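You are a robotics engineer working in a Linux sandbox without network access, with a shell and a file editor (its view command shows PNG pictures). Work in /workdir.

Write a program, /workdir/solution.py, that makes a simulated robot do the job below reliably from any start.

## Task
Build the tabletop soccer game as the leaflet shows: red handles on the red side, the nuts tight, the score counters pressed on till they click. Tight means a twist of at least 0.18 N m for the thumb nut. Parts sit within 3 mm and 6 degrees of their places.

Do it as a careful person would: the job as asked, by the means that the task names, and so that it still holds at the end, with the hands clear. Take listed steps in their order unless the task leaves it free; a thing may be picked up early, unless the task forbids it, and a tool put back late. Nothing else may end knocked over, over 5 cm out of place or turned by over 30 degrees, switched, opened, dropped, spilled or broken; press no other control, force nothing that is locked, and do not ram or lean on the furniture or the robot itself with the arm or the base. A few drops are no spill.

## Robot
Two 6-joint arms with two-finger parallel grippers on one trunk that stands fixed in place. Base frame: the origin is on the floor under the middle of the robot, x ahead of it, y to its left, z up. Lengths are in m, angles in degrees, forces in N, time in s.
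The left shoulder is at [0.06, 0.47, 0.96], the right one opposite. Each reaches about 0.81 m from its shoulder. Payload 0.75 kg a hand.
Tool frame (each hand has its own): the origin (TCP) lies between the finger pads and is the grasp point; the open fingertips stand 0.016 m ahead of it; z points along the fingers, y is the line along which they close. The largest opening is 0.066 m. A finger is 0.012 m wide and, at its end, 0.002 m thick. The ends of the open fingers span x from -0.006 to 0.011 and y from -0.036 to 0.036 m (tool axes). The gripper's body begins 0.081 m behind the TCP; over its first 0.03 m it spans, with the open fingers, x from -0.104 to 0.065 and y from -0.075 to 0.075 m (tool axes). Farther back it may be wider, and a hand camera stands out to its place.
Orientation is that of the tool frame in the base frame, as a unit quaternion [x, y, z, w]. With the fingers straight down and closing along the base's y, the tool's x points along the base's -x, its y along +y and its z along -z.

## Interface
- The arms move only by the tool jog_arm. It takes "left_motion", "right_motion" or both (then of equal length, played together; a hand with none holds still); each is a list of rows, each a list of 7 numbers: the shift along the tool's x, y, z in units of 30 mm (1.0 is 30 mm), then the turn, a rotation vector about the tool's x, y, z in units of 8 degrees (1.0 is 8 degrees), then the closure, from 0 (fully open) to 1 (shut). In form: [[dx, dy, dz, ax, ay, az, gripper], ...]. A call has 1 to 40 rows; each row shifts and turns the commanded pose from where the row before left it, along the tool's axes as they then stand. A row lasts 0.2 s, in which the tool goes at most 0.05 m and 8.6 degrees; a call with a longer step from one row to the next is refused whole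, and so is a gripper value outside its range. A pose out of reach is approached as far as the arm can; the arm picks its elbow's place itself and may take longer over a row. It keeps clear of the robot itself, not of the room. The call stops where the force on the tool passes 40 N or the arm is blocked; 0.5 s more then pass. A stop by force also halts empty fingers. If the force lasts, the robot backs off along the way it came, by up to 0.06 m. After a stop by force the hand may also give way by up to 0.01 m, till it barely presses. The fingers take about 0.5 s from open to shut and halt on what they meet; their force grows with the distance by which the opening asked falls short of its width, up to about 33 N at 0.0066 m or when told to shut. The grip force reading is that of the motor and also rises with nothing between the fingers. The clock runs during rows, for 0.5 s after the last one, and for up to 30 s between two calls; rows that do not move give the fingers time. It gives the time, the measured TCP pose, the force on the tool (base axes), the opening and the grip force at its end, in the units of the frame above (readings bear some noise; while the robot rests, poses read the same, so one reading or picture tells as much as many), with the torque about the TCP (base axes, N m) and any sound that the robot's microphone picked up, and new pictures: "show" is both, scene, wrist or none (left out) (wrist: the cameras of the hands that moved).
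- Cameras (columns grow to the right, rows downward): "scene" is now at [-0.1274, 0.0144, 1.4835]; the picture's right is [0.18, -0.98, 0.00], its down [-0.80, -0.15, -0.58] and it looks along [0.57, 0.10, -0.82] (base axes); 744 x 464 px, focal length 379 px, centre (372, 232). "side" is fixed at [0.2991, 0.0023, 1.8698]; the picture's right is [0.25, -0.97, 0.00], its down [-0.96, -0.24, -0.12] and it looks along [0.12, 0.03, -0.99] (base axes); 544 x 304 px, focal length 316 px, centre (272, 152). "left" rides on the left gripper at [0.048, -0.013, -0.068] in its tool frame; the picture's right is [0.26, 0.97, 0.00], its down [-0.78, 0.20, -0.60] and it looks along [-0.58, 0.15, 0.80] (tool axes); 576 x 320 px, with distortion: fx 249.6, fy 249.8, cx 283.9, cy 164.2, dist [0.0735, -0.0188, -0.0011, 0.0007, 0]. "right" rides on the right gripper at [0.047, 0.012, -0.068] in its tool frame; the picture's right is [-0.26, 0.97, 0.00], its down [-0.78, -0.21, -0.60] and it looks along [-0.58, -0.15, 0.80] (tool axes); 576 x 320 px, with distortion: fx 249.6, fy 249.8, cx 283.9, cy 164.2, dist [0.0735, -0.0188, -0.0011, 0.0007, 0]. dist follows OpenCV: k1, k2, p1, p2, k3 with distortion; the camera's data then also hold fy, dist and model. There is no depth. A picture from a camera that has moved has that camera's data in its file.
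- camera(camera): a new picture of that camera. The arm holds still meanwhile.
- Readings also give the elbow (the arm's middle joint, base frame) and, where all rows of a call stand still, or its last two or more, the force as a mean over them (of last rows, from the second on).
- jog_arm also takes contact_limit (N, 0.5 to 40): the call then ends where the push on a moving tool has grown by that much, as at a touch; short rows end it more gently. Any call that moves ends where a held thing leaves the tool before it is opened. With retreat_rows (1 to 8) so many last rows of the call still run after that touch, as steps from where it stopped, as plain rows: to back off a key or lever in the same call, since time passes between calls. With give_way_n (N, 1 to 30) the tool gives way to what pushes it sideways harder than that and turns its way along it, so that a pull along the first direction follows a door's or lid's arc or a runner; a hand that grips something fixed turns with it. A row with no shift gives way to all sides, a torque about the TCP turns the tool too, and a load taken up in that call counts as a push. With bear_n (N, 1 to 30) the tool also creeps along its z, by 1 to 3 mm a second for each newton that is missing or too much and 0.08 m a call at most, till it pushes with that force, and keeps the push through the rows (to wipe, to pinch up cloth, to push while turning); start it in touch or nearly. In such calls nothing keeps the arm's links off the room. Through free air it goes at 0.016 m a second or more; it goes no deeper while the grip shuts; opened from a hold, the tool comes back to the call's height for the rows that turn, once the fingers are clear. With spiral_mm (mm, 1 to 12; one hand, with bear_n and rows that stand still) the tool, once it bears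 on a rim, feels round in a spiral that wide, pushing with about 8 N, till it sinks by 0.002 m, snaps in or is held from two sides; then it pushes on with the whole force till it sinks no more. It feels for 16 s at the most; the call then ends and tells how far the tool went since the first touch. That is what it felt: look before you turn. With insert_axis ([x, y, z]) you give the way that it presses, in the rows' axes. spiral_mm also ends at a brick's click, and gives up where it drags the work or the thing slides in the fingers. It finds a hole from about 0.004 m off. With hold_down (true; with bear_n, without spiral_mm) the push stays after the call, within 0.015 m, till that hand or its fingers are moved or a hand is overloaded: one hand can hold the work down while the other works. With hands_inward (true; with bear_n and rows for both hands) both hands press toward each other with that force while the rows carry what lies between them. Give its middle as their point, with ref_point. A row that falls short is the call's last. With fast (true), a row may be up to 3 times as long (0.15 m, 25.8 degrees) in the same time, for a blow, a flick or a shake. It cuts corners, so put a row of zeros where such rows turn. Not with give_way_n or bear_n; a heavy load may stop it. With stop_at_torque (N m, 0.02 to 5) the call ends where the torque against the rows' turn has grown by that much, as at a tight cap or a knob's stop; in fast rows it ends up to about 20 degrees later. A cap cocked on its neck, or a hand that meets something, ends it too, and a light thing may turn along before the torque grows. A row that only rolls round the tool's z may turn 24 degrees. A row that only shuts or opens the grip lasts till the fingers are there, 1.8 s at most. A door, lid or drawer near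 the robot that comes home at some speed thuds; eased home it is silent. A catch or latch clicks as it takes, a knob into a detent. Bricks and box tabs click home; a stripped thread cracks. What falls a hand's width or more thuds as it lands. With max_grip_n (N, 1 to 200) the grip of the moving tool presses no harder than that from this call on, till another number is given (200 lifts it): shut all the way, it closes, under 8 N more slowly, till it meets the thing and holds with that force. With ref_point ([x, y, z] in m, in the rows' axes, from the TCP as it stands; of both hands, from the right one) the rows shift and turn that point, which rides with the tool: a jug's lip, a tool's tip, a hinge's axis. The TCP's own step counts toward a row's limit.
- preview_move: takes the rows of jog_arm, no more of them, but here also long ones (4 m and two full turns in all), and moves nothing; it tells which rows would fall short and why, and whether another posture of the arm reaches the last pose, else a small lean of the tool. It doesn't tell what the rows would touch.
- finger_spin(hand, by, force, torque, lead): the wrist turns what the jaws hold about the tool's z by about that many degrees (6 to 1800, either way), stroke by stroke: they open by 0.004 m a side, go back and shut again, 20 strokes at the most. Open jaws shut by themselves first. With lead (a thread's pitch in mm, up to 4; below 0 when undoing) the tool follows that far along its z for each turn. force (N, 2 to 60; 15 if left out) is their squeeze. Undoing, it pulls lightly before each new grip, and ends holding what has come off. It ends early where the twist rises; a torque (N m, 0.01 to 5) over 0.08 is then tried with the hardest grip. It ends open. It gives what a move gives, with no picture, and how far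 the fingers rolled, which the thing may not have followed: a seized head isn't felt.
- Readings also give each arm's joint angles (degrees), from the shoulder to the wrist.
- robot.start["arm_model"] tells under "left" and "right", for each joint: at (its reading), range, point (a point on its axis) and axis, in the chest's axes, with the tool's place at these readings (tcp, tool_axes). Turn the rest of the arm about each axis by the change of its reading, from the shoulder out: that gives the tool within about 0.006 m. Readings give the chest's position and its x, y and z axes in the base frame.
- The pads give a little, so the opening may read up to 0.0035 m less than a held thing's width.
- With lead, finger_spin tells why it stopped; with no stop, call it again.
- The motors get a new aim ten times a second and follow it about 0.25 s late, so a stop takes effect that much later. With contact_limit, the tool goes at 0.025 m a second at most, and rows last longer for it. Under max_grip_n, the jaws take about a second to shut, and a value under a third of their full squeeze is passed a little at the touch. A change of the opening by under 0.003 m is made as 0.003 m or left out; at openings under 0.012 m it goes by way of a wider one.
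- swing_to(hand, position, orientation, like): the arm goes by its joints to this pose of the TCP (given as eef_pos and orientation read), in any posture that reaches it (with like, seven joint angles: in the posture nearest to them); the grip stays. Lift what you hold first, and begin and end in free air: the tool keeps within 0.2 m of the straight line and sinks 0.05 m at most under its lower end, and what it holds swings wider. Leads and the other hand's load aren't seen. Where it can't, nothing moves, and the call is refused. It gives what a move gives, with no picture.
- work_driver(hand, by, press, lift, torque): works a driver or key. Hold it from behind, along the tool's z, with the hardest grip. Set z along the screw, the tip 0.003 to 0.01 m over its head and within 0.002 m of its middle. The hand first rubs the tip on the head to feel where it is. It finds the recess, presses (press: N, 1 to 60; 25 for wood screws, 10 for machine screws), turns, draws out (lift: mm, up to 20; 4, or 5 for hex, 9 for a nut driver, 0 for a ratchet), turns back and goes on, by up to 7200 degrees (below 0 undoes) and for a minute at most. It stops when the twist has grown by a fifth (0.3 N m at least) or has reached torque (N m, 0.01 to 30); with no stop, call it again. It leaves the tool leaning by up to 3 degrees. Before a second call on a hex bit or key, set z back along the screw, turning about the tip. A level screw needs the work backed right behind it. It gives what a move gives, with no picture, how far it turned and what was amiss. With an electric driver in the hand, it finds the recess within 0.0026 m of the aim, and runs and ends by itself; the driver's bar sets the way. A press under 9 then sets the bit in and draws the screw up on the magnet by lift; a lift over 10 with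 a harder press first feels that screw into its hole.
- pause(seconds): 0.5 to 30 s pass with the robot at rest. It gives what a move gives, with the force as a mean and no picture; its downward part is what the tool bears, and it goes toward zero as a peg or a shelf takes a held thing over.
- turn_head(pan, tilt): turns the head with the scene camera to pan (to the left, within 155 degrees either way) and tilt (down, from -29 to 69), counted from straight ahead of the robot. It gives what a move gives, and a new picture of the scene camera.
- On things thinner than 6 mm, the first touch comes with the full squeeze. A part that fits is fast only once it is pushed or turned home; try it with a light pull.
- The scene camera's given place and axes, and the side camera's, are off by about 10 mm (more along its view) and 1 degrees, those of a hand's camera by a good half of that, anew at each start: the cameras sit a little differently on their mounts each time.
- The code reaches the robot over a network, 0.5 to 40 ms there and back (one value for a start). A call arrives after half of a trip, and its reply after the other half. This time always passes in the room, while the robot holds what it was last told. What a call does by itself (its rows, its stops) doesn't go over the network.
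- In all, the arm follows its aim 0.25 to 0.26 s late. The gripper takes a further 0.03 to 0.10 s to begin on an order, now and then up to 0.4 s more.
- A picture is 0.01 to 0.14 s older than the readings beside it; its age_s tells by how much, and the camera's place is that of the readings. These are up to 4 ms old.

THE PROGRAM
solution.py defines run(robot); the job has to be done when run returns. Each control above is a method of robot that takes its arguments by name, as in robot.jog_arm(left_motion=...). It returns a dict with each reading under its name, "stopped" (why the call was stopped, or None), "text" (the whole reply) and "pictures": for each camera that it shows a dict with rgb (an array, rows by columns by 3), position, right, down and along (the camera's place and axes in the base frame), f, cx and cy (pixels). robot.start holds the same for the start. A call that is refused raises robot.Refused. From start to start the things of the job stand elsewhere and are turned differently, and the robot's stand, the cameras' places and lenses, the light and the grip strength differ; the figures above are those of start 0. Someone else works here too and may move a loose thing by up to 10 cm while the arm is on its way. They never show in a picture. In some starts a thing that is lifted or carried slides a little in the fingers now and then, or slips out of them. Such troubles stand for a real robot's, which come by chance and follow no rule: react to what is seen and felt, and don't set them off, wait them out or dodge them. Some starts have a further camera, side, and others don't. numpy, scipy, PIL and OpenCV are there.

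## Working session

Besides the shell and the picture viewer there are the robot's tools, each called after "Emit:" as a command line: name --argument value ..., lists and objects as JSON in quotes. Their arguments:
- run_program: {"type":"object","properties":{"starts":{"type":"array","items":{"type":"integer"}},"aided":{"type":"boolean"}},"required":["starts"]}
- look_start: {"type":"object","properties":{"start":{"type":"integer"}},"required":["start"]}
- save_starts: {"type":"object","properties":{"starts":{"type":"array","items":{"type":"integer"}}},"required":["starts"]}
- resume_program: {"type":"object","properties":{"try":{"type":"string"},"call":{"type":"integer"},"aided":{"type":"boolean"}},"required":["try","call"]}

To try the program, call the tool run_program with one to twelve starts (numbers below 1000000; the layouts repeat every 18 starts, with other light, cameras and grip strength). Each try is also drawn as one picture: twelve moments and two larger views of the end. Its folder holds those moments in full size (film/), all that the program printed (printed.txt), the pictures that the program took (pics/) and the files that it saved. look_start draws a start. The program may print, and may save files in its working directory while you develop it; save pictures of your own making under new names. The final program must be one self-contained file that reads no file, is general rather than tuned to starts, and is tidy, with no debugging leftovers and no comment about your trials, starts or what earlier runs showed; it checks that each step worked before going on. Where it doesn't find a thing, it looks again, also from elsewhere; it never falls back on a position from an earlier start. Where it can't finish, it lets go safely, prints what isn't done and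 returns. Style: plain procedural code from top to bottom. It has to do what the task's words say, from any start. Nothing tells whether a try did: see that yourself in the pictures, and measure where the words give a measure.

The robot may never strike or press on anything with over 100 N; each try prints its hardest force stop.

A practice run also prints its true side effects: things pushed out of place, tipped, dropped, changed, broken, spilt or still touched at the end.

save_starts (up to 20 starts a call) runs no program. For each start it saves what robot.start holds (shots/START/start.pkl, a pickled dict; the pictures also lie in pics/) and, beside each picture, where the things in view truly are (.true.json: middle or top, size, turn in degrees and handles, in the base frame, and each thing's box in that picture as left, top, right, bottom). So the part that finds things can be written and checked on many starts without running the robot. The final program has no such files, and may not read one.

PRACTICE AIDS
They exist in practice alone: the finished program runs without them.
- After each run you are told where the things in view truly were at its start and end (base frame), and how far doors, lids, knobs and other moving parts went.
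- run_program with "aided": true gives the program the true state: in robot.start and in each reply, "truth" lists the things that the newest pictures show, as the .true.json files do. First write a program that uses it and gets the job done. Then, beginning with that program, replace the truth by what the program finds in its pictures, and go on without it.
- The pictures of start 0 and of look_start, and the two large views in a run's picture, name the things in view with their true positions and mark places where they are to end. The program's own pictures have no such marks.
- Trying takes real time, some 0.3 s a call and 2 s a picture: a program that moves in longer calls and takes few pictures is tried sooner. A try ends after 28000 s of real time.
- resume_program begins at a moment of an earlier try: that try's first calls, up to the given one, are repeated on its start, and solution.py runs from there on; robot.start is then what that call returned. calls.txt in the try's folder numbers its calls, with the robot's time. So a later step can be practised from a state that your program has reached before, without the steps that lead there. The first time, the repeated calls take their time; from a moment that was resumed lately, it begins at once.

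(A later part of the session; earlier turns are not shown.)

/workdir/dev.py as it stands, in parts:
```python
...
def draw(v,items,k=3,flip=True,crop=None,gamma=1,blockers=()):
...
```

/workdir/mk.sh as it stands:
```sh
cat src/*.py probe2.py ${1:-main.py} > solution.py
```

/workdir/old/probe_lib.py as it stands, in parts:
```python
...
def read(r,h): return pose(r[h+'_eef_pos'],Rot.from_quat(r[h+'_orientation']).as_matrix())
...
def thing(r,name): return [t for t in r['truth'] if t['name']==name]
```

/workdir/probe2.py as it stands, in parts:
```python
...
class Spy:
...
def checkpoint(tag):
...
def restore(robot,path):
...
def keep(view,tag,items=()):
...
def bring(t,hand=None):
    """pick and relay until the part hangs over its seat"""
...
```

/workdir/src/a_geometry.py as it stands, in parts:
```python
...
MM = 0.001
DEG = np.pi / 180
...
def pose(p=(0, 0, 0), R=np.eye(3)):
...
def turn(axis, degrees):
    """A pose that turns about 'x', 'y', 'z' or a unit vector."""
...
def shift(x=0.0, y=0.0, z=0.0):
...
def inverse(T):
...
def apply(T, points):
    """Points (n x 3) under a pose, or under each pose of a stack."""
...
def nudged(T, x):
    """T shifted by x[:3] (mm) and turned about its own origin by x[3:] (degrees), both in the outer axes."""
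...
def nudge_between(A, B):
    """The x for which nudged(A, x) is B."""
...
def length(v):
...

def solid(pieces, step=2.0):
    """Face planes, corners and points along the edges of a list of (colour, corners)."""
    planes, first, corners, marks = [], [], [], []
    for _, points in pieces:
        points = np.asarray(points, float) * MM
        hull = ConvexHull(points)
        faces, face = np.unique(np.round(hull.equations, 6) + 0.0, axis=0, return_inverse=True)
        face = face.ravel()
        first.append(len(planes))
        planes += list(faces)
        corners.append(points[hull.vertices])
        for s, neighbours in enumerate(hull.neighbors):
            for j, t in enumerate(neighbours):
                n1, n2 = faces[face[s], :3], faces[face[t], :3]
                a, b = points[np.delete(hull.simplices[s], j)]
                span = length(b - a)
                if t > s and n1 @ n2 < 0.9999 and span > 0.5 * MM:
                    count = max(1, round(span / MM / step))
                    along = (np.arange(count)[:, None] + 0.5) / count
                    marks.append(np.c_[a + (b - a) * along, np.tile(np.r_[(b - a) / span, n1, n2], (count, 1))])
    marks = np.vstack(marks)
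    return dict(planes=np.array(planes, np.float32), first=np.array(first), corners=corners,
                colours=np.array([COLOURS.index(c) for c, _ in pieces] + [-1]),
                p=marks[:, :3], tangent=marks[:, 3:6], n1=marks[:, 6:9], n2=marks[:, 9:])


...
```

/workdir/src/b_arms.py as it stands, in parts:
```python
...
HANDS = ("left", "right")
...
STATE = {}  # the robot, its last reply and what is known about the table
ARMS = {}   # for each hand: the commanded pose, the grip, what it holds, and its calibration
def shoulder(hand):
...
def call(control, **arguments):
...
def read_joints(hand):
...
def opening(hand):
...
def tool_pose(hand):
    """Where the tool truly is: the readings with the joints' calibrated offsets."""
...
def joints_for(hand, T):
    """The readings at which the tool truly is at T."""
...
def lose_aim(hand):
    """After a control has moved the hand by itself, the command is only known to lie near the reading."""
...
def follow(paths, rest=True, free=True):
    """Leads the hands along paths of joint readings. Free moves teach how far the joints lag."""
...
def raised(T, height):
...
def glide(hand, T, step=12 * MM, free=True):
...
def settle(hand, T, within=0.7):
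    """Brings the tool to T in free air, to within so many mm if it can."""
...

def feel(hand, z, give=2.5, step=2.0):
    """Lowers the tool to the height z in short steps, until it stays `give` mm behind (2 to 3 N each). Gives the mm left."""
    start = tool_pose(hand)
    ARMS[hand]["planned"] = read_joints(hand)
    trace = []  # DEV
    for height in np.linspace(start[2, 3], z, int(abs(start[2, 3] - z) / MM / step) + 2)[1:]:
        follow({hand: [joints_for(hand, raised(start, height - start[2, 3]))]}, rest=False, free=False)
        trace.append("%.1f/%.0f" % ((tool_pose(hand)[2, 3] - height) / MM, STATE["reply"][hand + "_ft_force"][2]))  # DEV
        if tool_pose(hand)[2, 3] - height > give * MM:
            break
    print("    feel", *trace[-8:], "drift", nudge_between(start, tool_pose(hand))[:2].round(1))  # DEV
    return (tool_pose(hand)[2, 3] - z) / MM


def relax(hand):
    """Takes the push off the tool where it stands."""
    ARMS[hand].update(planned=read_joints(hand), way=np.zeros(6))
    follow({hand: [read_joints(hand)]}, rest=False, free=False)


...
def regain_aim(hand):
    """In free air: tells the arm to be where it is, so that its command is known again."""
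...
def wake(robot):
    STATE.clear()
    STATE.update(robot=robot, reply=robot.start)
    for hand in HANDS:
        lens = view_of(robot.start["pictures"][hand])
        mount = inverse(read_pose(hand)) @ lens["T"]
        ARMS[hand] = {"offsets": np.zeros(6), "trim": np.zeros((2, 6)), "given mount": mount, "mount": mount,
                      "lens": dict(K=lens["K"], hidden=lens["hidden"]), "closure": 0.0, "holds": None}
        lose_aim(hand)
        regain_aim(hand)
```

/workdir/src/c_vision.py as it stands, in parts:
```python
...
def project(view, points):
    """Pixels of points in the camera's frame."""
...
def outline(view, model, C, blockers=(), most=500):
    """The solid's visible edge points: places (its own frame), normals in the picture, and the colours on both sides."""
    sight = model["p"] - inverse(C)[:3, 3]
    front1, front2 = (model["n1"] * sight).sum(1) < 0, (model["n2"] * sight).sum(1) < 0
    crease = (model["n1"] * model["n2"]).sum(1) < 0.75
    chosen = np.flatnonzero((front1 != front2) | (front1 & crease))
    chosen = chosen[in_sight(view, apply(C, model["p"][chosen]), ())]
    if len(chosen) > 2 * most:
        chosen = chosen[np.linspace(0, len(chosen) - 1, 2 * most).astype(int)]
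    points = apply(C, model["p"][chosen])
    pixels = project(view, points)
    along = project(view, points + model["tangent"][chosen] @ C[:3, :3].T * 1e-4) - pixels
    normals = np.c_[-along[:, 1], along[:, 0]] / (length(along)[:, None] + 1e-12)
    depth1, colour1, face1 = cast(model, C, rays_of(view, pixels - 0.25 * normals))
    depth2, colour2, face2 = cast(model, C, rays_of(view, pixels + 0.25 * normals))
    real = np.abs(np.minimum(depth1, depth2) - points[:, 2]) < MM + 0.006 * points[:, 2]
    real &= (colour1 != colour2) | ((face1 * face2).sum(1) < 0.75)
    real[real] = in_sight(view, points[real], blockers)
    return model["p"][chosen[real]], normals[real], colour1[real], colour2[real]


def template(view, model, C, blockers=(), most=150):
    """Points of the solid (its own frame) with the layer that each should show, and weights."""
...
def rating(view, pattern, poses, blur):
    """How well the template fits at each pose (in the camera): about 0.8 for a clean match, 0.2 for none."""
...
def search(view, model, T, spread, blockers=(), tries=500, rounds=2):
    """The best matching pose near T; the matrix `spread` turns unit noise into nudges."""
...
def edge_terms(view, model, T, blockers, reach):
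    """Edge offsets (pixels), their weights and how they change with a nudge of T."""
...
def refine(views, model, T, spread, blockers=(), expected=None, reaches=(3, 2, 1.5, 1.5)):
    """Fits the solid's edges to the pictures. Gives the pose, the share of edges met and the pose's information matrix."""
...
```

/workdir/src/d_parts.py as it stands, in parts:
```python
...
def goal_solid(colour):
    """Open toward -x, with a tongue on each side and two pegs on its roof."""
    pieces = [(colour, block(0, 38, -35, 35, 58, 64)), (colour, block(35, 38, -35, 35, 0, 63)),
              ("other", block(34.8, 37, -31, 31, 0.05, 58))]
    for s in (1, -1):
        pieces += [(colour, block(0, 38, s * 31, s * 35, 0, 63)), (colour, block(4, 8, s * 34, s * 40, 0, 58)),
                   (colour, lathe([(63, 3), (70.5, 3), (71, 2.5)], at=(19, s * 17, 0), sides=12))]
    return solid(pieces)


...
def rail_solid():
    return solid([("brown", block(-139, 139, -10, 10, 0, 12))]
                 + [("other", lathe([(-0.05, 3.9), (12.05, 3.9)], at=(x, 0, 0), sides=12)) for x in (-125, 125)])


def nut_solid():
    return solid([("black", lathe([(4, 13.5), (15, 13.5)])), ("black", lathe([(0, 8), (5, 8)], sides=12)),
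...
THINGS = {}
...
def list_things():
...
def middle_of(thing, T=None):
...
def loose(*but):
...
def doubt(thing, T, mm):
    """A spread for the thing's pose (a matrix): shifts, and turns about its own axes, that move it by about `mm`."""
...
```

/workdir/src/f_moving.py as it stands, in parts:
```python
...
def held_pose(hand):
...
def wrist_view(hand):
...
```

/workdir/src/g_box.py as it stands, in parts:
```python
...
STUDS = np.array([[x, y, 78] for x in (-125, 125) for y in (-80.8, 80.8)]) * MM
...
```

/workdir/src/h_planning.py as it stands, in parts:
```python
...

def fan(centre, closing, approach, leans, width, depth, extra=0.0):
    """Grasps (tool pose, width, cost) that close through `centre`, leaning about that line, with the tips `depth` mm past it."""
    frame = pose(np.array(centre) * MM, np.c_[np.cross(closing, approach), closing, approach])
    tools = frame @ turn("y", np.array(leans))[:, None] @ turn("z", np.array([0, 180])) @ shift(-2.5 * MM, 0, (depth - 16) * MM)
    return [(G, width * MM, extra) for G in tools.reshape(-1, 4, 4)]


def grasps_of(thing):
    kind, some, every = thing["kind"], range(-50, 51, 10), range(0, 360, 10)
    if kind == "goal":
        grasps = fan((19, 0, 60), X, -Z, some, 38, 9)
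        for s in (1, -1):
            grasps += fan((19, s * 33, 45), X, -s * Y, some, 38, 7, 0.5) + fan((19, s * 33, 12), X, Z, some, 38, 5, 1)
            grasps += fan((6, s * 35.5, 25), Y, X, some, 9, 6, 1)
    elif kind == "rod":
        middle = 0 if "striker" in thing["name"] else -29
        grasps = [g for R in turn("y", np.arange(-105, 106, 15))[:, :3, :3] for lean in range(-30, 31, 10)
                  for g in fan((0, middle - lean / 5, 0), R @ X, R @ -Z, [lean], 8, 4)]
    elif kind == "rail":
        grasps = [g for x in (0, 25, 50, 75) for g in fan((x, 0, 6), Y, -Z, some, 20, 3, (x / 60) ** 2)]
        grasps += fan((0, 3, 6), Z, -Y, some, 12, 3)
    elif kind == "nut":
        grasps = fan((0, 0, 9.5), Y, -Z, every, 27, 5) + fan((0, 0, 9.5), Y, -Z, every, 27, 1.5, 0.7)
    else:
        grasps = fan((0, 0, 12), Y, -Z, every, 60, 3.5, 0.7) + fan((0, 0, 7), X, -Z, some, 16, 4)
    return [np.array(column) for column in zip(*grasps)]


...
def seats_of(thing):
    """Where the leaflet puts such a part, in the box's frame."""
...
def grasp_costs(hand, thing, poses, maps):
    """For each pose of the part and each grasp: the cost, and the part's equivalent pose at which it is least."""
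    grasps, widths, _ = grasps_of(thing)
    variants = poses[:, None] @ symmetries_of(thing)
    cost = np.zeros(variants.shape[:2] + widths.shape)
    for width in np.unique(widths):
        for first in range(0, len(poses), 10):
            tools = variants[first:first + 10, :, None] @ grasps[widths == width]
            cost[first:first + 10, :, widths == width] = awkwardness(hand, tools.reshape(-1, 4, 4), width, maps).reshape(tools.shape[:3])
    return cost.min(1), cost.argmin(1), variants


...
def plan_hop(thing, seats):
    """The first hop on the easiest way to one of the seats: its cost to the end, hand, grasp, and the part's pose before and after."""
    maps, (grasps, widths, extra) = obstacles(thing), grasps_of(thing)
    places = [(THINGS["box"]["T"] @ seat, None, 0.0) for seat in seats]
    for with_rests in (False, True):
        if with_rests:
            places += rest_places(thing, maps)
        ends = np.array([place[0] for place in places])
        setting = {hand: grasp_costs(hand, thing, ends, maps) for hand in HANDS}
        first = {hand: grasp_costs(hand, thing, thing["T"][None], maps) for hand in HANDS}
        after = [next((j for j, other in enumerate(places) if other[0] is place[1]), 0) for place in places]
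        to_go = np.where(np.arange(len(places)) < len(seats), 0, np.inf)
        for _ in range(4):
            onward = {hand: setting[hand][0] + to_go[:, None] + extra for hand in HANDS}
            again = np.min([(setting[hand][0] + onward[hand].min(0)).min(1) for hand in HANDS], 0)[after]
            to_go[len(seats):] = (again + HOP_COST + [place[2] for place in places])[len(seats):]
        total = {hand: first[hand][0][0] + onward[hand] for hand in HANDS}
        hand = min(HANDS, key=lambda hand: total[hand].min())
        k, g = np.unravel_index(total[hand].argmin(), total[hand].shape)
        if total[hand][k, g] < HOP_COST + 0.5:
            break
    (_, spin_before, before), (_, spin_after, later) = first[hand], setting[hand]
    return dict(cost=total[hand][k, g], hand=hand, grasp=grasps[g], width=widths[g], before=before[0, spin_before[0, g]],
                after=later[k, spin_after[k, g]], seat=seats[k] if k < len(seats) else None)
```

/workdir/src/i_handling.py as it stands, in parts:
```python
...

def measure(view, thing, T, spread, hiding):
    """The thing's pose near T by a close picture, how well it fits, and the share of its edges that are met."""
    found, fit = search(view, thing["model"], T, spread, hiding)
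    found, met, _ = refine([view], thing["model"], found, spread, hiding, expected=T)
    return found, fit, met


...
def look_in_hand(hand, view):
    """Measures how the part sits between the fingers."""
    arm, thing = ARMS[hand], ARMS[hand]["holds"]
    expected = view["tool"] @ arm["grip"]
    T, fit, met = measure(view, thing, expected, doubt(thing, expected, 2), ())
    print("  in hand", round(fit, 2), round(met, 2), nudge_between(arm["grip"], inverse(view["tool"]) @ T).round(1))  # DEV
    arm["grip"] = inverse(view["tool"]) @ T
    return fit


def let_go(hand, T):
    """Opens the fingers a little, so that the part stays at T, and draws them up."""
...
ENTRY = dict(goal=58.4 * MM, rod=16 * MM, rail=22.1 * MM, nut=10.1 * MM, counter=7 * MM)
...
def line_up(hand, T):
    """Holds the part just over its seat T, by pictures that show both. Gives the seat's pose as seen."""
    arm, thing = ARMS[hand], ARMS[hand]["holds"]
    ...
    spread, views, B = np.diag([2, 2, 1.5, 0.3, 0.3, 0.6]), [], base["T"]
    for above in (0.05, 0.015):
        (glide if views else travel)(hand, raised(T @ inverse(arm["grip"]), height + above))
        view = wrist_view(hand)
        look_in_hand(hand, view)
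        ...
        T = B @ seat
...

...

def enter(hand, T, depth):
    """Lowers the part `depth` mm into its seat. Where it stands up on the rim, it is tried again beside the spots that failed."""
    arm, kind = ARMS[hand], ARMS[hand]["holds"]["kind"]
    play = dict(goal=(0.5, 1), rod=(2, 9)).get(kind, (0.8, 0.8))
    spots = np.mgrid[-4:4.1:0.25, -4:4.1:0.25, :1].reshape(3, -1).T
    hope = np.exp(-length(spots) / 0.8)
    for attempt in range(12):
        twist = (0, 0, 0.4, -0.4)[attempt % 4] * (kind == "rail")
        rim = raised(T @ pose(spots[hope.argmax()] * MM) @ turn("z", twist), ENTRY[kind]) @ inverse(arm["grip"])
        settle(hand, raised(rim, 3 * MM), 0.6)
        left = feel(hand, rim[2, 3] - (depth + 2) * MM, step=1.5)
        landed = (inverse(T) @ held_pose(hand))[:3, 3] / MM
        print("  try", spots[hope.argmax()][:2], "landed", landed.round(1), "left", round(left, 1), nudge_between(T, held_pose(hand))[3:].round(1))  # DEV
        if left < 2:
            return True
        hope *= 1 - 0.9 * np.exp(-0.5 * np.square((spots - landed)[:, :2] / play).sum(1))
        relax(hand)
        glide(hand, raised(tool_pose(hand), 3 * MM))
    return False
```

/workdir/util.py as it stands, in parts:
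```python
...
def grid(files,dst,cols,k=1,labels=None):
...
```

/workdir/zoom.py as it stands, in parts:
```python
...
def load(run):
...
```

View /workdir/v/v.png

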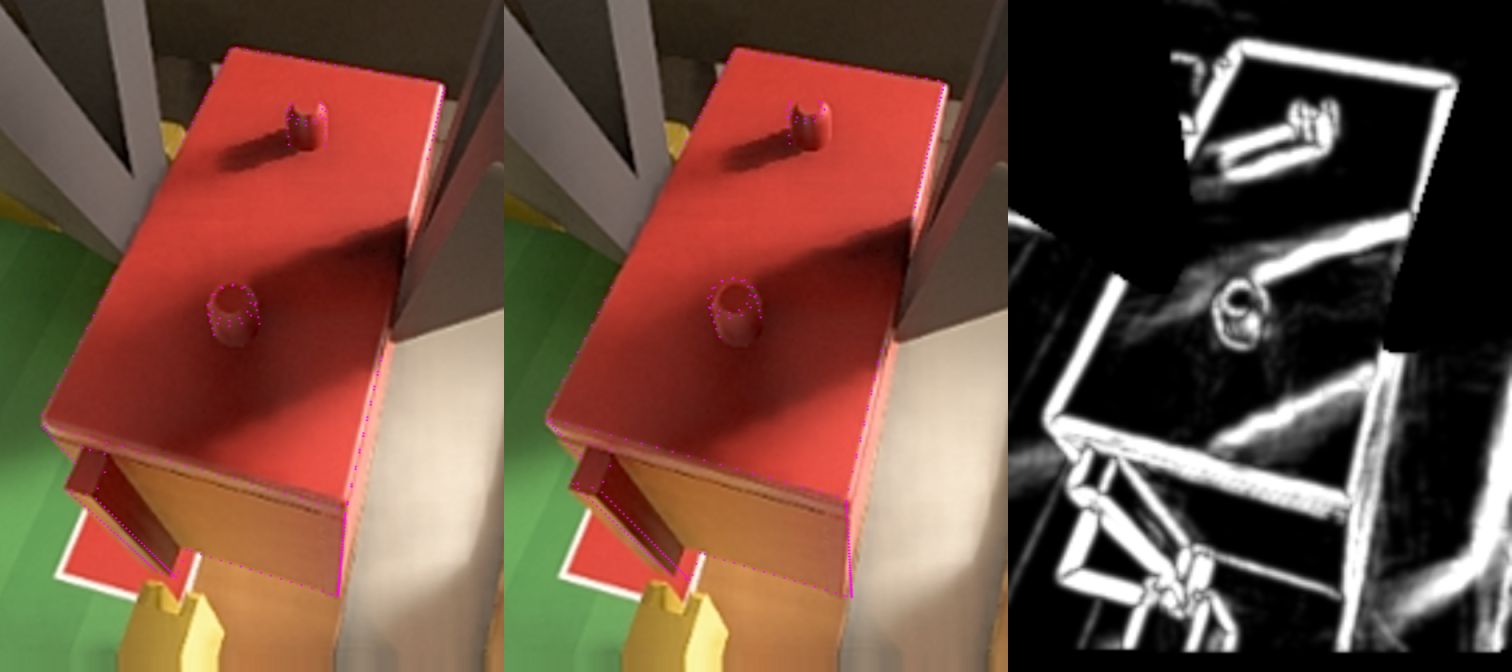

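```bash
cd /workdir && python3 - <<'E'
import re
p='src/a_geometry.py'; s=open(p).read()
s=s.replace('''def solid(pieces, step=2.0):
    """Face planes, corners and points along the edges of a list of (colour, corners)."""''','''def solid(pieces, step=2.0, rounding=0.0):
    """Face planes, corners and points along the edges of a list of (colour, corners). The edges of thick pieces are rounded."""''')
s=s.replace('''    for _, points in pieces:
        points = np.asarray(points, float) * MM
''','''    for colour, points in pieces:
        points = np.asarray(points, float) * MM
        radius = rounding * MM * (colour != "other" and np.ptp(points, axis=0).min() > 2 * MM)
''')
s=s.replace("np.r_[(b - a) / span, n1, n2]","np.r_[(b - a) / span, n1, n2, radius]")
s=s.replace("n2=marks[:, 9:])","n2=marks[:, 9:12], radius=marks[:, 12:])")
open(p,'w').write(s)
p='src/c_vision.py'; s=open(p).read()
s=s.replace('''    return model["p"][chosen[real]], normals[real], colour1[real], colour2[real]
''','''    p, tangent, n1, n2, radius = (model[key][chosen[real]] for key in ("p", "tangent", "n1", "n2", "radius"))
    outward = np.cross(tangent, sight[chosen[real]])
    outward = np.where((front1 != front2)[chosen[real], None], outward * (outward * (n1 + n2)).sum(1, keepdims=True), n1 + n2)
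    inset = outward / (length(outward)[:, None] + 1e-15) - (n1 + n2) / (1 + (n1 * n2).sum(1, keepdims=True).clip(0, 1))
    return p + radius * inset, normals[real], colour1[real], colour2[real]
''')
open(p,'w').write(s)
E
cat > t.py <<'E'
from dev import *
list_things()
_s=solid
V={}
for f in sorted(glob.glob('runs/0[12][0-9]*/view_*')):
    v,items,st=pickle.load(open(f,'rb')); v['rgb']=v['rgb'].astype(np.float32)
    for n,T in items:
        k=THINGS[n]['kind']
        if k in('goal','rail','box') and len(V.setdefault(k,[]))<24 and 'line' not in f or k!='box' and k in V and 'line' in f and len(V[k])<30: V[k].append((v,n,T,f,items))
for r in (0,.5,1,1.5,2):
    solid=lambda p,step=2.0,rounding=0:_s(p,step,r)
    list_things(); out=[]
    for k in V:
        res=[];zs=[]
        for v,n,T,f,items in V[k]:
            t=THINGS[n]; T,met,_=refine([v],t['model'],T,doubt(t,T,3),reaches=(3,3,2,1.5,1.5))
            J,o,w=edge_terms(v,t['model'],T,(),1.5); res.append((w*np.exp(-(o/.5)**2)).sum()/w.sum())
            if 'look' in f or 'hover' in f: zs.append(T[2,3]*1000)
        out.append('%s %d %.3f z %s'%(k,len(res),np.mean(res),np.round(zs[-6:],1)))
    print(r,*out)
E
python3 t.py
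```

```text
0 goal 26 0.702 z [745.4 744.8 742.9 749.1 749.2 745.4] box 3 0.701 z [] rail 4 0.733 z [759.3 755. ]
0.5 goal 26 0.702 z [745.4 744.8 742.9 749.1 749.2 745.4] box 3 0.701 z [] rail 4 0.733 z [759.3 755. ]
1 goal 26 0.702 z [745.4 744.8 742.9 749.1 749.2 745.4] box 3 0.701 z [] rail 4 0.733 z [759.3 755. ]
1.5 goal 26 0.702 z [745.4 744.8 742.9 749.1 749.2 745.4] box 3 0.701 z [] rail 4 0.733 z [759.3 755. ]
2 goal 26 0.702 z [745.4 744.8 742.9 749.1 749.2 745.4] box 3 0.701 z [] rail 4 0.733 z [759.3 755. ]
```

```bash
cd /workdir && sed -i 's/^    solid=lambda/    dev.solid=lambda/; s/^from dev import \*/from dev import *; import dev/' t.py && python3 t.py
```

```text
0 goal 26 0.702 z [745.4 744.8 742.9 749.1 749.2 745.4] box 3 0.701 z [] rail 4 0.733 z [759.3 755. ]
0.5 goal 26 0.685 z [745.9 745.5 743.4 749.  749.8 746.2] box 3 0.670 z [] rail 4 0.632 z [758.2 755.4]
1 goal 26 0.671 z [746.4 746.2 743.9 749.6 749.  746.9] box 3 0.625 z [] rail 4 0.699 z [760.5 755.8]
1.5 goal 26 0.662 z [747.  746.2 744.3 750.2 749.6 747.6] box 3 0.605 z [] rail 4 0.625 z [760.3 756.2]
2 goal 26 0.679 z [747.5 746.7 744.7 751.  749.9 748.2] box 3 0.592 z [] rail 4 0.711 z [758.7 756.7]
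```

```bash
cd /workdir && python3 - <<'E'
def sub(p,a,b):
    s=open(p).read(); assert a in s,(p,a); open(p,'w').write(s.replace(a,b))
sub('src/d_parts.py','''at=(19, s * 17, 0), sides=12))]
    return solid(pieces)''','''at=(19, s * 17, 0), sides=12))]
    return solid(pieces, rounding=1)''')
sub('src/d_parts.py','''for x in (-125, 125)])


def nut''','''for x in (-125, 125)], rounding=0.8)


def nut''')
sub('src/h_planning.py','''def fan(centre, closing, approach, leans, width, depth, extra=0.0):
    """Grasps (tool pose, width, cost) that close through `centre`, leaning about that line, with the tips `depth` mm past it."""''',
'''def fan(centre, closing, approach, leans, width, depth, extra=0.0, fitting=np.inf, rolls=(0, 180)):
    """Grasps that close through `centre`, leaning about that line, with the tips `depth` mm past it.
    Each is the tool's pose, the width, a cost, and a further cost for fitting the part with it."""''')
sub('src/h_planning.py','turn("z", np.array([0, 180])) @ shift(-2.5','turn("z", np.array(rolls)) @ shift(-2.5')
sub('src/h_planning.py','return [(G, width * MM, extra) for','return [(G, width * MM, extra, fitting) for')
s=open('src/h_planning.py').read()
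a=s.index('    if kind == "goal":\n        grasps = fan'); b=s.index('    return [np.array(column)')
s=s[:a]+'''    if kind == "goal":
        grasps = fan((19, 0, 60), X, -Z, some, 38, 9, fitting=0)
        for s in (1, -1):
            grasps += fan((19, s * 33, 45), X, -s * Y, some, 38, 7, 0.5) + fan((19, s * 33, 12), X, Z, some, 38, 5, 1)
            grasps += fan((6, s * 35.5, 25), Y, X, some, 9, 6, 1)
    elif kind == "rod":
        middle = 0 if "striker" in thing["name"] else -29
        grasps = [g for R in turn("y", np.arange(-105, 106, 15))[:, :3, :3] for lean in range(-30, 31, 10)
                  for g in fan((0, middle - lean / 5, 0), R @ X, R @ -Z, [lean], 8, 4, fitting=0)]
    elif kind == "rail":
        grasps = [g for x in (0, 25, 50, 75) for g in fan((x, 0, 6), Y, -Z, some, 20, 3, (x / 100) ** 2)]
        grasps += fan((0, 3, 6), Z, -Y, some, 12, 3) + fan((125, 0, 6), Y, -Z, (15, 20, 25, 30), 20, 3.5, fitting=0, rolls=[180])
    elif kind == "nut":
        grasps = fan((0, 0, 9.5), Y, -Z, every, 27, 5) + fan((0, 0, 9.5), Y, -Z, every, 27, 1.5, 0.7)
        grasps += fan((0, 0, 9.5), Y, -Z, [0], 27, 5, fitting=0)
    else:
        grasps = fan((0, 0, 12), Y, -Z, every, 60, 3.5, 0.7) + fan((0, 0, 7), X, -Z, some, 16, 4, fitting=0)
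'''+s[b:]
s=s.replace('grasps, widths, _ = grasps_of(thing)','grasps, widths, _, _ = grasps_of(thing)').replace('(grasps, widths, extra) = obs','(grasps, widths, extra, fitting) = obs')
s=s.replace('''        first = {hand: grasp_costs''','''        for hand in HANDS:
            setting[hand][0][:len(seats)] += fitting
        first = {hand: grasp_costs''')
open('src/h_planning.py','w').write(s)

sub('src/i_handling.py','''    found, fit = search(view, thing["model"], T, spread, hiding)
    found, met, _ = refine([view], thing["model"], found, spread, hiding, expected=T)
    return found, fit, met
''','''    model, eye, results = thing["model"], inverse(view["T"]), [(0.0, T, 0.0, 0.0)]
    for number, x in enumerate(np.random.default_rng(0).standard_normal((10, 6)) * np.linspace(0, 0.8, 10)[:, None]):
        found = search(view, model, nudged(T, spread @ x), spread, hiding)[0] if number else T
        found, met, _ = refine([view], model, found, spread, hiding, expected=T)
        pattern = template(view, model, eye @ found, [(m, eye @ B) for m, B in hiding], 400)
        if pattern is not None:
            fit, surprise = rating(view, pattern, (eye @ found)[None], 1)[0], length(np.linalg.solve(spread, nudge_between(T, found)))
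            results.append((fit + 0.5 * met - 0.004 * surprise ** 2, found, fit, met))
    return max(results, key=lambda result: result[0])[1:]
''')
sub('src/i_handling.py','''    T, fit, met = measure(view, thing, expected, doubt(thing, expected, 2), ())
''','''    spread = np.kron(np.eye(2), view["tool"][:3, :3])
    spread[:3, 3:] = np.cross(view["tool"][:3, :3].T, expected[:3, 3] - apply(view["tool"], PADS)).T * DEG / MM
    T, fit, met = measure(view, thing, expected, spread * [2, 0.5, 2, 1, 2.5, 0.8], ())
''')
sub('src/i_handling.py','''def measure(view''','''PADS = np.array([2.5, 0, 12]) * MM


def measure(view''')
s=open('src/i_handling.py').read()
a=s.index('def enter(')
s=s[:a]+'''def enter(hand, T, depth):
    """Lowers the part `depth` mm into its seat. Where it stands up on the rim, it is tried again beside the spots that failed."""
    arm, kind = ARMS[hand], ARMS[hand]["holds"]["kind"]
    play = dict(goal=(0.45, 0.9), rod=(2, 9)).get(kind, (0.7, 0.7))
    spots = np.mgrid[-4:4.1:0.25, -4:4.1:0.25, :1].reshape(3, -1).T
    hope, stray = np.exp(-length(spots) / 0.7), np.zeros(3)
    tip = np.array([125 * MM * (kind == "rail"), 0, 0])
    for attempt in range(30):
        spot = spots[cv2.GaussianBlur(hope.reshape(33, 33), (0, 0), 2.5).argmax()]
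        rim = raised(T @ pose((spot - stray) * MM), ENTRY[kind])
        settle(hand, raised(rim @ inverse(arm["grip"]), 3 * MM), 0.8)
        feel(hand, (rim @ inverse(arm["grip"]))[2, 3] - (depth + 2) * MM, first=4)
        look_in_hand(hand, wrist_view(hand))
        landed = (apply(inverse(T) @ held_pose(hand), tip) - tip) / MM
        print("  try", spot[:2], "landed", landed.round(1), nudge_between(T, held_pose(hand))[3:].round(1))  # DEV
        if landed[2] < ENTRY[kind] / MM - depth + 1:
            return True
        hope *= 1 - 0.9 * np.exp(-0.5 * np.square((spots - landed)[:, :2] / play).sum(1))
        stray[:2] += 0.3 * (landed - spot)[:2]
        relax(hand)
        glide(hand, raised(tool_pose(hand), 3 * MM))
    return False
'''
open('src/i_handling.py','w').write(s)
s=open('src/b_arms.py').read()
a=s.index('def feel('); b=s.index('def relax')
s=s[:a]+'''def feel(hand, z, give=2.5, step=1.5, first=0):
    """Lowers the tool to the height z in short steps, until it stays behind by about `give` mm (2 to 3 N each). Gives the mm left."""
    start, least = tool_pose(hand), np.inf
    ARMS[hand]["planned"] = read_joints(hand)
    trace = []  # DEV
    way = (start[2, 3] - z) / MM
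    for down in np.linspace(min(max(first, step), way), way, int(max(way - max(first, step), 0) / step + 1.9)):
        follow({hand: [joints_for(hand, raised(start, -down * MM))]}, rest=False, free=False)
        behind, push = (tool_pose(hand) - start)[2, 3] / MM + down, STATE["reply"][hand + "_ft_force"][2]
        trace.append("%.1f/%.0f" % (behind, push))  # DEV
        least = min(least, push, 3)
        if behind + np.clip((push - least) / 3, 0, 2.5) > give + 1.5:
            break
    print("    feel", *trace[-8:], "drift", nudge_between(start, tool_pose(hand))[:2].round(1))  # DEV
    return (tool_pose(hand)[2, 3] - z) / MM


'''+s[b:]
open('src/b_arms.py','w').write(s)
sub('src/i_handling.py','for above in (0.05, 0.015):','for above in (0.05, 0.025):')
E
cat > m_x.py <<'E'
def rail_in(hand,T):
    arm=ARMS[hand]
    def tipped(lift,yaw=0): return T@shift(.125)@turn('z',yaw)@turn('y',lift/250/DEG)@shift(-.125)
    if not enter(hand,tipped(12),6): return False
    checkpoint('near_in')
    here=apply(held_pose(hand),[.125,0,0])-apply(T,[.125,0,0]); here[2]=ENTRY['rail']-.007
    for side in (0,1,-1,0,2,-2,1,-1,3,-3,4,-4):
        yaw=side*1.2/250/DEG
        glide(hand,pose(here)@tipped(11,yaw)@inverse(arm['grip']),free=False)
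        glide(hand,pose(here)@tipped(-1,yaw)@inverse(arm['grip']),free=False)
        v=wrist_view(hand); look_in_hand(hand,v); keep(v,'far',[(arm['holds'],held_pose(hand))])
        ends=apply(inverse(T)@held_pose(hand),[[.125,0,0],[-.125,0,0]])/MM
        print('far',side,ends.ravel(),STATE['reply'][hand+'_ft_force'])
        if ends[1,2]<ENTRY['rail']/MM-4: break
    else: return False
    left=feel(hand,(T@inverse(arm['grip']))[2,3]-.004,step=3,give=3)
    look_in_hand(hand,wrist_view(hand)); print('down',left,apply(inverse(T)@held_pose(hand),[[.125,0,0],[-.125,0,0]]).ravel()/MM)
    t=arm['holds']; let_go(hand,T); t['fitted']=True
    return True
def run(robot):
    robot=Spy(robot)
    restore(robot,'/workdir/runs/021_start14/ck_blue_striker_rod.pkl')
    THINGS['blue goal'].update(T=None,fitted=False)
    for n in ('rail 1','rail 2'):
        t=THINGS[n]; hand,T=bring(t); checkpoint('over_'+n.replace(' ','_'))
        if not rail_in(hand,T): return
        checkpoint(n.replace(' ','_'))
E
sed -i 's/^    for above in (0.05, 0.025):/    for above in (0.05, 0.025):/' src/i_handling.py; sh mk.sh m_x.py
```

```text
(no output)
```

Emit:
resume_program --try "021_start14" --call 503

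```text
start 14: the program ran to its end; ended at 1007 s after 132 calls; force stops 0; side effects: none; picture: runs/023_start14/film.png
truly, at the start (base frame, m): soccer game box middle [0.445, 0.08, 0.784], turned -90.0 degrees; red keeper rod middle [0.413, 0.375, 0.787], turned -99.0 degrees; blue striker rod middle [0.43, 0.48, 0.787], turned -99.0 degrees; red striker rod middle [0.404, 0.32, 0.787], turned -99.0 degrees; blue keeper rod middle [0.421, 0.426, 0.787], turned -99.0 degrees; red goal middle [0.533, -0.221, 0.783], turned -18.0 degrees; top rail middle [0.435, -0.298, 0.762], turned 0.0 degrees; blue goal middle [0.429, -0.226, 0.783], turned 99.0 degrees; top rail middle [0.435, -0.352, 0.762], turned 0.0 degrees; red score counter middle [0.351, -0.126, 0.756], turned 101.0 degrees; thumb nut middle [0.57, -0.147, 0.755], turned -90.0 degrees; thumb nut middle [0.51, -0.147, 0.755], turned -90.0 degrees; blue score counter middle [0.291, -0.231, 0.756], turned -7.0 degrees; thumb nut middle [0.61, -0.303, 0.749], turned -121.0 degrees; thumb nut middle [0.335, -0.195, 0.755], turned -98.0 degrees; soccer parts board middle [0.435, -0.25, 0.748], turned -90.0 degrees
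truly, at the end (base frame, m): soccer game box middle [0.334, 0.089, 0.784], turned -92.0 degrees; red keeper rod middle [0.317, 0.182, 0.785], turned -92.0 degrees; blue striker rod middle [0.359, 0.118, 0.785], turned 88.0 degrees; red striker rod middle [0.314, 0.057, 0.785], turned -92.0 degrees; blue keeper rod middle [0.353, -0.009, 0.785], turned 88.0 degrees; red goal middle [0.337, 0.233, 0.785], turned -92.0 degrees; top rail middle [0.415, 0.088, 0.814], turned 88.0 degrees; blue goal middle [0.281, -0.121, 0.767], turned 109.0 degrees; top rail middle [0.253, 0.093, 0.814], turned 88.0 degrees; red score counter middle [0.351, -0.126, 0.756], turned 102.0 degrees; thumb nut middle [0.57, -0.147, 0.755], turned -90.0 degrees; thumb nut middle [0.51, -0.147, 0.755], turned -90.0 degrees; blue score counter middle [0.291, -0.231, 0.756], turned 44.0 degrees; thumb nut middle [0.61, -0.303, 0.749], turned -121.0 degrees; thumb nut middle [0.335, -0.195, 0.755], turned -98.0 degrees; soccer parts board middle [0.435, -0.25, 0.748], turned -90.0 degrees
.6)
plan rail 1 right 0.1 14 15 (253.5 89.7 806.4 yaw -91.0 tilt 0.0) True
hover rail 1 0.72 0.97 [-0.5 -0.1 -2.6  1.4 -0.8  0.3]
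  down [-0.4 -0.7  0.1 -0.1  0.1 -0.1]
  shut 0.0194 [0.3, 0.6, 0.4]
  in hand 0.63 0.92 [-0.3  0.2 -0.4  0.2 -0.3 -0.2]
  base 0.7 0.91 [ 0.8  3.1  0.7  0.1  0.  -0.3]
  in hand 0.63 0.91 [ 0.1  0.  -0.  -0.2  0.1  0.1]
  base 0.7 0.89 [-0.1  0.1 -0.2  0.  -0.  -0. ]
  lined up [-0.2 -1.2 -1.4 -0.3  0.2 -0.1]
== checkpoint over_rail_1 call 553 clock 895.9 cpu 11
    feel 0.7/2 0.7/2 -0.6/2 -0.3/1 -0.1/2 -0.2/2 drift [-0.2  0. ]
  in hand 0.62 0.91 [ 0.1 -0.   0.1 -0.2  0.1  0.1]
  try [0. 0.] landed [-1.2 -0.3 13.8] [ 0.2  0.4 -0.2]
== checkpoint near_in call 564 clock 907.0 cpu 12
  in hand 0.62 0.89 [-0.3 -0.4 -0.6  0.1 -0.3  0.1]
far 0 [ 124.     -0.47   14.03 -126.     -0.23   14.21] [0.2, 0.2, -1.7]
    feel -0.2/4 0.5/3 0.3/3 -0.9/2 1.7/7 4.7/14 drift [0.2 0.4]
  in hand 0.6 0.94 [ 0.4  0.1 -0.1  0.1  0.3  0. ]
down 4.7002234509878615 [ 124.05   -0.5     1.24 -125.94    0.98    1.57]
== checkpoint rail_1 call 577 clock 921.7 cpu 13
look rail 2 [(np.float32(0.58), np.float64(0.97)), (np.float32(0.58), np.float64(0.97))] [   1.2    3.9    1.9   -3.8  -12.2 -178.5] (440.1 -296.3 755.1 yaw -179.4 tilt 1.0)
plan rail 2 right 0.8 14 15 (415.1 86.8 806.4 yaw -91.0 tilt 0.0) True
hover rail 2 0.64 0.97 [-0.1  0.8 -0.5 -2.2 -0.6 -0.2]
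  down [-0.5  0.9  1.2  0.3 -0.3  0.1]
  shut 0.0194 [-2.4, -1.8, -0.2]
  in hand 0.68 0.93 [-0.9 -1.6 -1.  -0.2 -0.3  0.6]
  base 0.67 0.84 [ 0.6  1.7  0.6  0.1  0.1 -0.3]
  in hand 0.66 0.92 [-0.1  0.   0.2 -0.3 -0.   0.1]
  base 0.67 0.8 [ 0.  -0.1 -0.   0.   0.  -0. ]
  lined up [-1.7  1.5  0.1  0.2  0.2 -0. ]
== checkpoint over_rail_2 call 599 clock 968.9 cpu 17
    feel -1.5/1 0.2/3 1.4/6 2.7/7 drift [-0.8  1.2]
  in hand 0.66 0.96 [ 0.1  0.1  0.1 -0.1  0.1 -0. ]
  try [0. 0.] landed [-2.7 -1.5 20.7] [ 0.4  0.5 -0.1]
    feel 0.4/2 1.3/2 2.4/3 1.7/2 2.1/2 2.9/2 drift [-0.6  1.8]
  in hand 0.65 0.97 [ 0.1  0.   0.1  0.   0.1 -0. ]
  try [0. 0.] landed [-0.8 -0.3 16.7] [-0.1  0.3  0.1]
== checkpoint near_in call 621 clock 992.5 cpu 18
  in hand 0.64 0.95 [-0.1  0.   0.1  0.1 -0.  -0.1]
far 0 [ 124.78    0.51   16.45 -125.22    0.83   16.3 ] [0.9, 2.5, -1.9]
    feel 1.4/1 1.6/2 1.8/2 2.9/2 2.6/2 2.5/3 3.7/6 drift [0.1 1.3]
  in hand 0.61 0.92 [ 0.6 -0.3  1.   0.2  0.7  0.1]
down 3.6664853087639004 [ 123.55    0.4    -0.13 -126.44    1.35   -1.11]
== checkpoint rail_2 call 635 clock 1007.2 cpu 19
```

```bash
cd /workdir
python3 - <<'E'
def sub(p,a,b):
    s=open(p).read(); assert a in s,(p,a); open(p,'w').write(s.replace(a,b))
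sub('src/h_planning.py','grasps += fan((0, 0, 9.5), Y, -Z, [0], 27, 5, fitting=0)','grasps += fan((2.5, 0, 9.5), Y, -Z, [0], 27, 5, fitting=0, rolls=[180])')
E
sed -n '/^def rail_in/,/^def run/p' m_x.py | head -n -1 >> probe2.py
cat > m_x.py <<'E'
def run(robot):
    robot=Spy(robot)
    restore(robot,'/workdir/runs/023_start14/ck_rail_2.pkl')
    t=min((t for t in loose() if t['kind']=='nut'),key=lambda t:length(middle_of(t)-shoulder('right')))
    hand,T=bring(t); checkpoint('over_nut'); arm=ARMS[hand]; print(arm['grip'][:3,3]*1000)
    for k in range(5):
        rim=raised(T,ENTRY['nut'])
        settle(hand,raised(rim@inverse(arm['grip']),3*MM),.6)
        feel(hand,(T@inverse(arm['grip']))[2,3],first=4)
        v=wrist_view(hand); look_in_hand(hand,v); keep(v,'nut',[(t,held_pose(hand))])
        print('landed',nudge_between(T,held_pose(hand))); checkpoint('land%d'%k)
        relax(hand); glide(hand,raised(tool_pose(hand),.008))
E
sh mk.sh m_x.py
```

```text
(no output)
```

Emit:
resume_program --try "023_start14" --call 635

```text
start 14: the program ran to its end; ended at 1106 s after 74 calls; force stops 0; side effects: mg nut3 is still touched; picture: runs/024_start14/film.png
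truly, at the start (base frame, m): soccer game box middle [0.445, 0.08, 0.784], turned -90.0 degrees; red keeper rod middle [0.413, 0.375, 0.787], turned -99.0 degrees; blue striker rod middle [0.43, 0.48, 0.787], turned -99.0 degrees; red striker rod middle [0.404, 0.32, 0.787], turned -99.0 degrees; blue keeper rod middle [0.421, 0.426, 0.787], turned -99.0 degrees; red goal middle [0.533, -0.221, 0.783], turned -18.0 degrees; top rail middle [0.435, -0.298, 0.762], turned 0.0 degrees; blue goal middle [0.429, -0.226, 0.783], turned 99.0 degrees; top rail middle [0.435, -0.352, 0.762], turned 0.0 degrees; red score counter middle [0.351, -0.126, 0.756], turned 101.0 degrees; thumb nut middle [0.57, -0.147, 0.755], turned -90.0 degrees; thumb nut middle [0.51, -0.147, 0.755], turned -90.0 degrees; blue score counter middle [0.291, -0.231, 0.756], turned -7.0 degrees; thumb nut middle [0.61, -0.303, 0.749], turned -121.0 degrees; thumb nut middle [0.335, -0.195, 0.755], turned -98.0 degrees; soccer parts board middle [0.435, -0.25, 0.748], turned -90.0 degrees
truly, at the end (base frame, m): soccer game box middle [0.333, 0.088, 0.784], turned -92.0 degrees; red keeper rod middle [0.316, 0.181, 0.785], turned -92.0 degrees; blue striker rod middle [0.359, 0.119, 0.785], turned 88.0 degrees; red striker rod middle [0.314, 0.056, 0.785], turned -92.0 degrees; blue keeper rod middle [0.353, -0.009, 0.785], turned 88.0 degrees; red goal middle [0.337, 0.232, 0.785], turned -92.0 degrees; top rail middle [0.414, 0.087, 0.814], turned 88.0 degrees; blue goal middle [0.281, -0.121, 0.767], turned 109.0 degrees; top rail middle [0.253, 0.092, 0.814], turned 88.0 degrees; red score counter middle [0.351, -0.126, 0.756], turned 102.0 degrees; thumb nut middle [0.57, -0.147, 0.755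], turned -90.0 degrees; thumb nut middle [0.51, -0.147, 0.755], turned -90.0 degrees; blue score counter middle [0.291, -0.231, 0.756], turned 44.0 degrees; thumb nut middle [0.61, -0.303, 0.749], turned -121.0 degrees; thumb nut middle [0.25, -0.032, 0.841], turned -167.0 degrees; soccer parts board middle [0.435, -0.25, 0.748], turned -90.0 degrees
look nut 1 [(np.float32(0.73), np.float64(0.86)), (np.float32(0.74), np.float64(0.86))] [ 10.5  -1.  -12.6 -12.1 -22.9 -29.2] (338.7 -193.1 744.6 yaw 22.5 tilt 2.5)
plan nut 1 right 0.3 2 0 (251.3 -35.3 818.4 yaw 119.0 tilt 0.0) True
hover nut 1 0.78 0.93 [ 0.8 -0.   0.2 -1.3  4.9 -0. ]
  down [ 0.1 -0.5  0.6 -0.   0.  -0.1]
  shut 0.0253 [-0.8, -0.3, 0.2]
  in hand 0.65 0.89 [-0.1 -0.4 -0.7 -0.   0.4 -0. ]
  base 0.76 0.86 [ 1.8  2.6 -0.2  0.2  0.  -0.3]
  in hand 0.68 0.86 [-0.2 -0.1  0.2  0.  -0.4 -0. ]
  base 0.76 0.88 [-0.2  0.2  0.2 -0.1  0.   0. ]
  lined up [-0.2  0.3 -0.4  0.1  0.  -0.1]
== checkpoint over_nut call 653 clock 1045.6 cpu 5
[-0.32 -0.49 20.48]
    feel 0.7/1 0.1/2 1.5/6 2.8/8 drift [-0.2 -2.1]
  in hand 0.71 0.86 [-0.2 -0.   0.3 -0.1 -0.2 -0. ]
landed [-0.09 -2.35  7.81 -0.37  0.11  0.16]
== checkpoint land0 call 662 clock 1055.3 cpu 5
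    feel 0.5/2 0.3/3 1.4/4 2.8/9 drift [-0.4 -0.1]
  in hand 0.69 0.86 [-0.1 -0.1  0.4  0.1  0.2  0. ]
landed [-0.54 -0.71  6.67 -0.16  0.37 -0.11]
== checkpoint land1 call 671 clock 1064.4 cpu 5
    feel 0.9/2 1.0/2 0.0/2 1.1/8 2.5/14 drift [-0.5 -0.3]
  in hand 0.7 0.93 [ 0.   0.   0.   0.1  0.1 -0.1]
landed [ 0.46  1.48  7.11  0.21  0.05 -0.03]
== checkpoint land2 call 683 clock 1077.3 cpu 6
    feel -0.2/0 -0.1/4 1.4/5 2.7/9 drift [-0.5 -0.7]
  in hand 0.71 0.88 [ 0.  -0.  -0.1  0.1 -0.1 -0.1]
landed [ 0.93 -0.42  7.11 -0.26 -0.05 -0.13]
== checkpoint land3 call 694 clock 1089.6 cpu 6
    feel -0.5/3 -1.6/2 -0.7/2 -1.2/7 0.2/10 1.5/13 drift [-0.8 -1.6]
  in hand 0.68 0.84 [ 0.2  0.  -0.  -0.2  1.9 -0. ]
landed [-0.81 -1.17  4.2   1.51  0.84  0.06]
== checkpoint land4 call 707 clock 1103.1 cpu 6
```

```bash
cd /workdir && cat > t.py <<'E'
from dev import *
list_things()
ims=[]
for f in sorted(glob.glob('runs/024*/view_*'))[1:]:
    v,items,st=pickle.load(open(f,'rb')); v['rgb']=v['rgb'].astype(np.float32)
    its=[(THINGS[n]['model'],T) for n,T in items]
    ims.append(draw(v,its[:1] if len(ims)!=1 else its,2.5,gamma=.6,blockers=its,crop=(215,100,365,260)))
grid(ims,'v/v.png',4)
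E
python3 t.py
```

```text
(no output)
```

View /workdir/v/v.png

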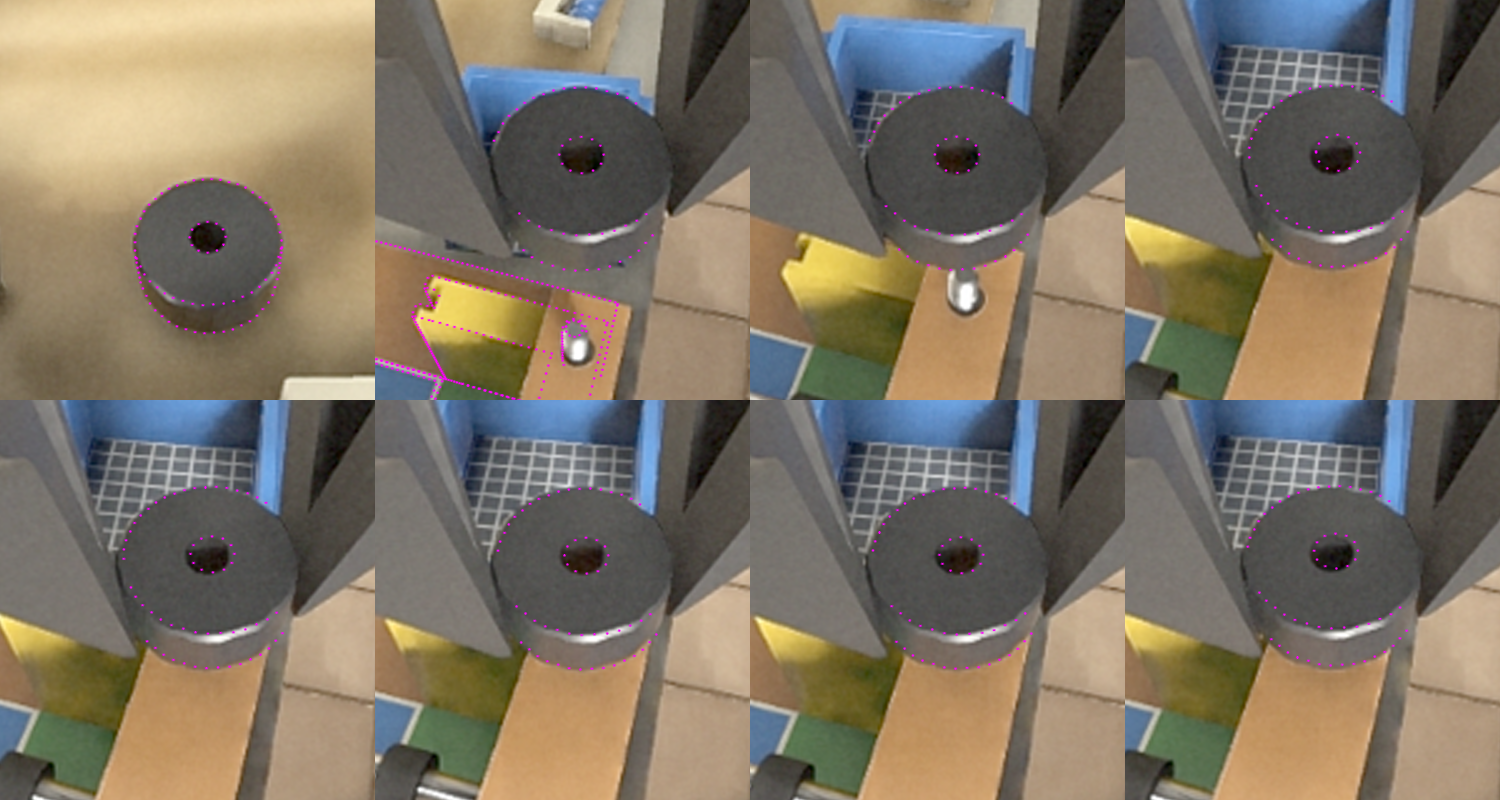

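```bash
cd /workdir && cat > t.py <<'E'
from dev import *
list_things()
ims=[]
for f in sorted(glob.glob('runs/024*/view_*line*'))+sorted(glob.glob('runs/023*/view_*line*')):
    v,items,st=pickle.load(open(f,'rb')); v['rgb']=v['rgb'].astype(np.float32)
    B=items[1][1]; S=apply(B,STUDS+[0,0,.006]); s=S[length(S-v['tool'][:3,3]).argmin()]
    u=np.array([575,319])-project(v,apply(inverse(v['T']),s)).round()
    ims.append(draw(v,[(THINGS['box']['model'],B)],7,gamma=.8,crop=(u[0]-18,u[1]-25,u[0]+18,u[1]+25)))
grid(ims,'v/v.png',6)
E
python3 t.py
cat > m_x.py <<'E'
def run(robot):
    robot=Spy(robot)
    restore(robot,'/workdir/runs/024_start14/ck_land4.pkl')
    hand='right'; arm=ARMS[hand]; t=arm['holds']; T=THINGS['box']['T']@min(seats_of(t),key=lambda s:length((THINGS['box']['T']@s-held_pose(hand))[:3,3]))
    print(nudge_between(T,held_pose(hand))); 
    for k in range(5):
        z=tool_pose(hand)[2,3]
        r=call('finger_spin',hand=hand,by=360,force=15,torque=.25,lead=1.0); lose_aim(hand)
        print(nudge_between(T,held_pose(hand)),opening(hand),r['right_ft_force'],r['right_wrist_torque'],r['clock'])
        regain_aim(hand)
        v=wrist_view(hand); P,fit,met=measure(v,t,raised(T,.004),doubt(t,T,3),()); keep(v,'spin',[(t,P)]); print('  nut',nudge_between(T,P),fit,met)
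E
sh mk.sh m_x.py
```

```text
(no output)
```

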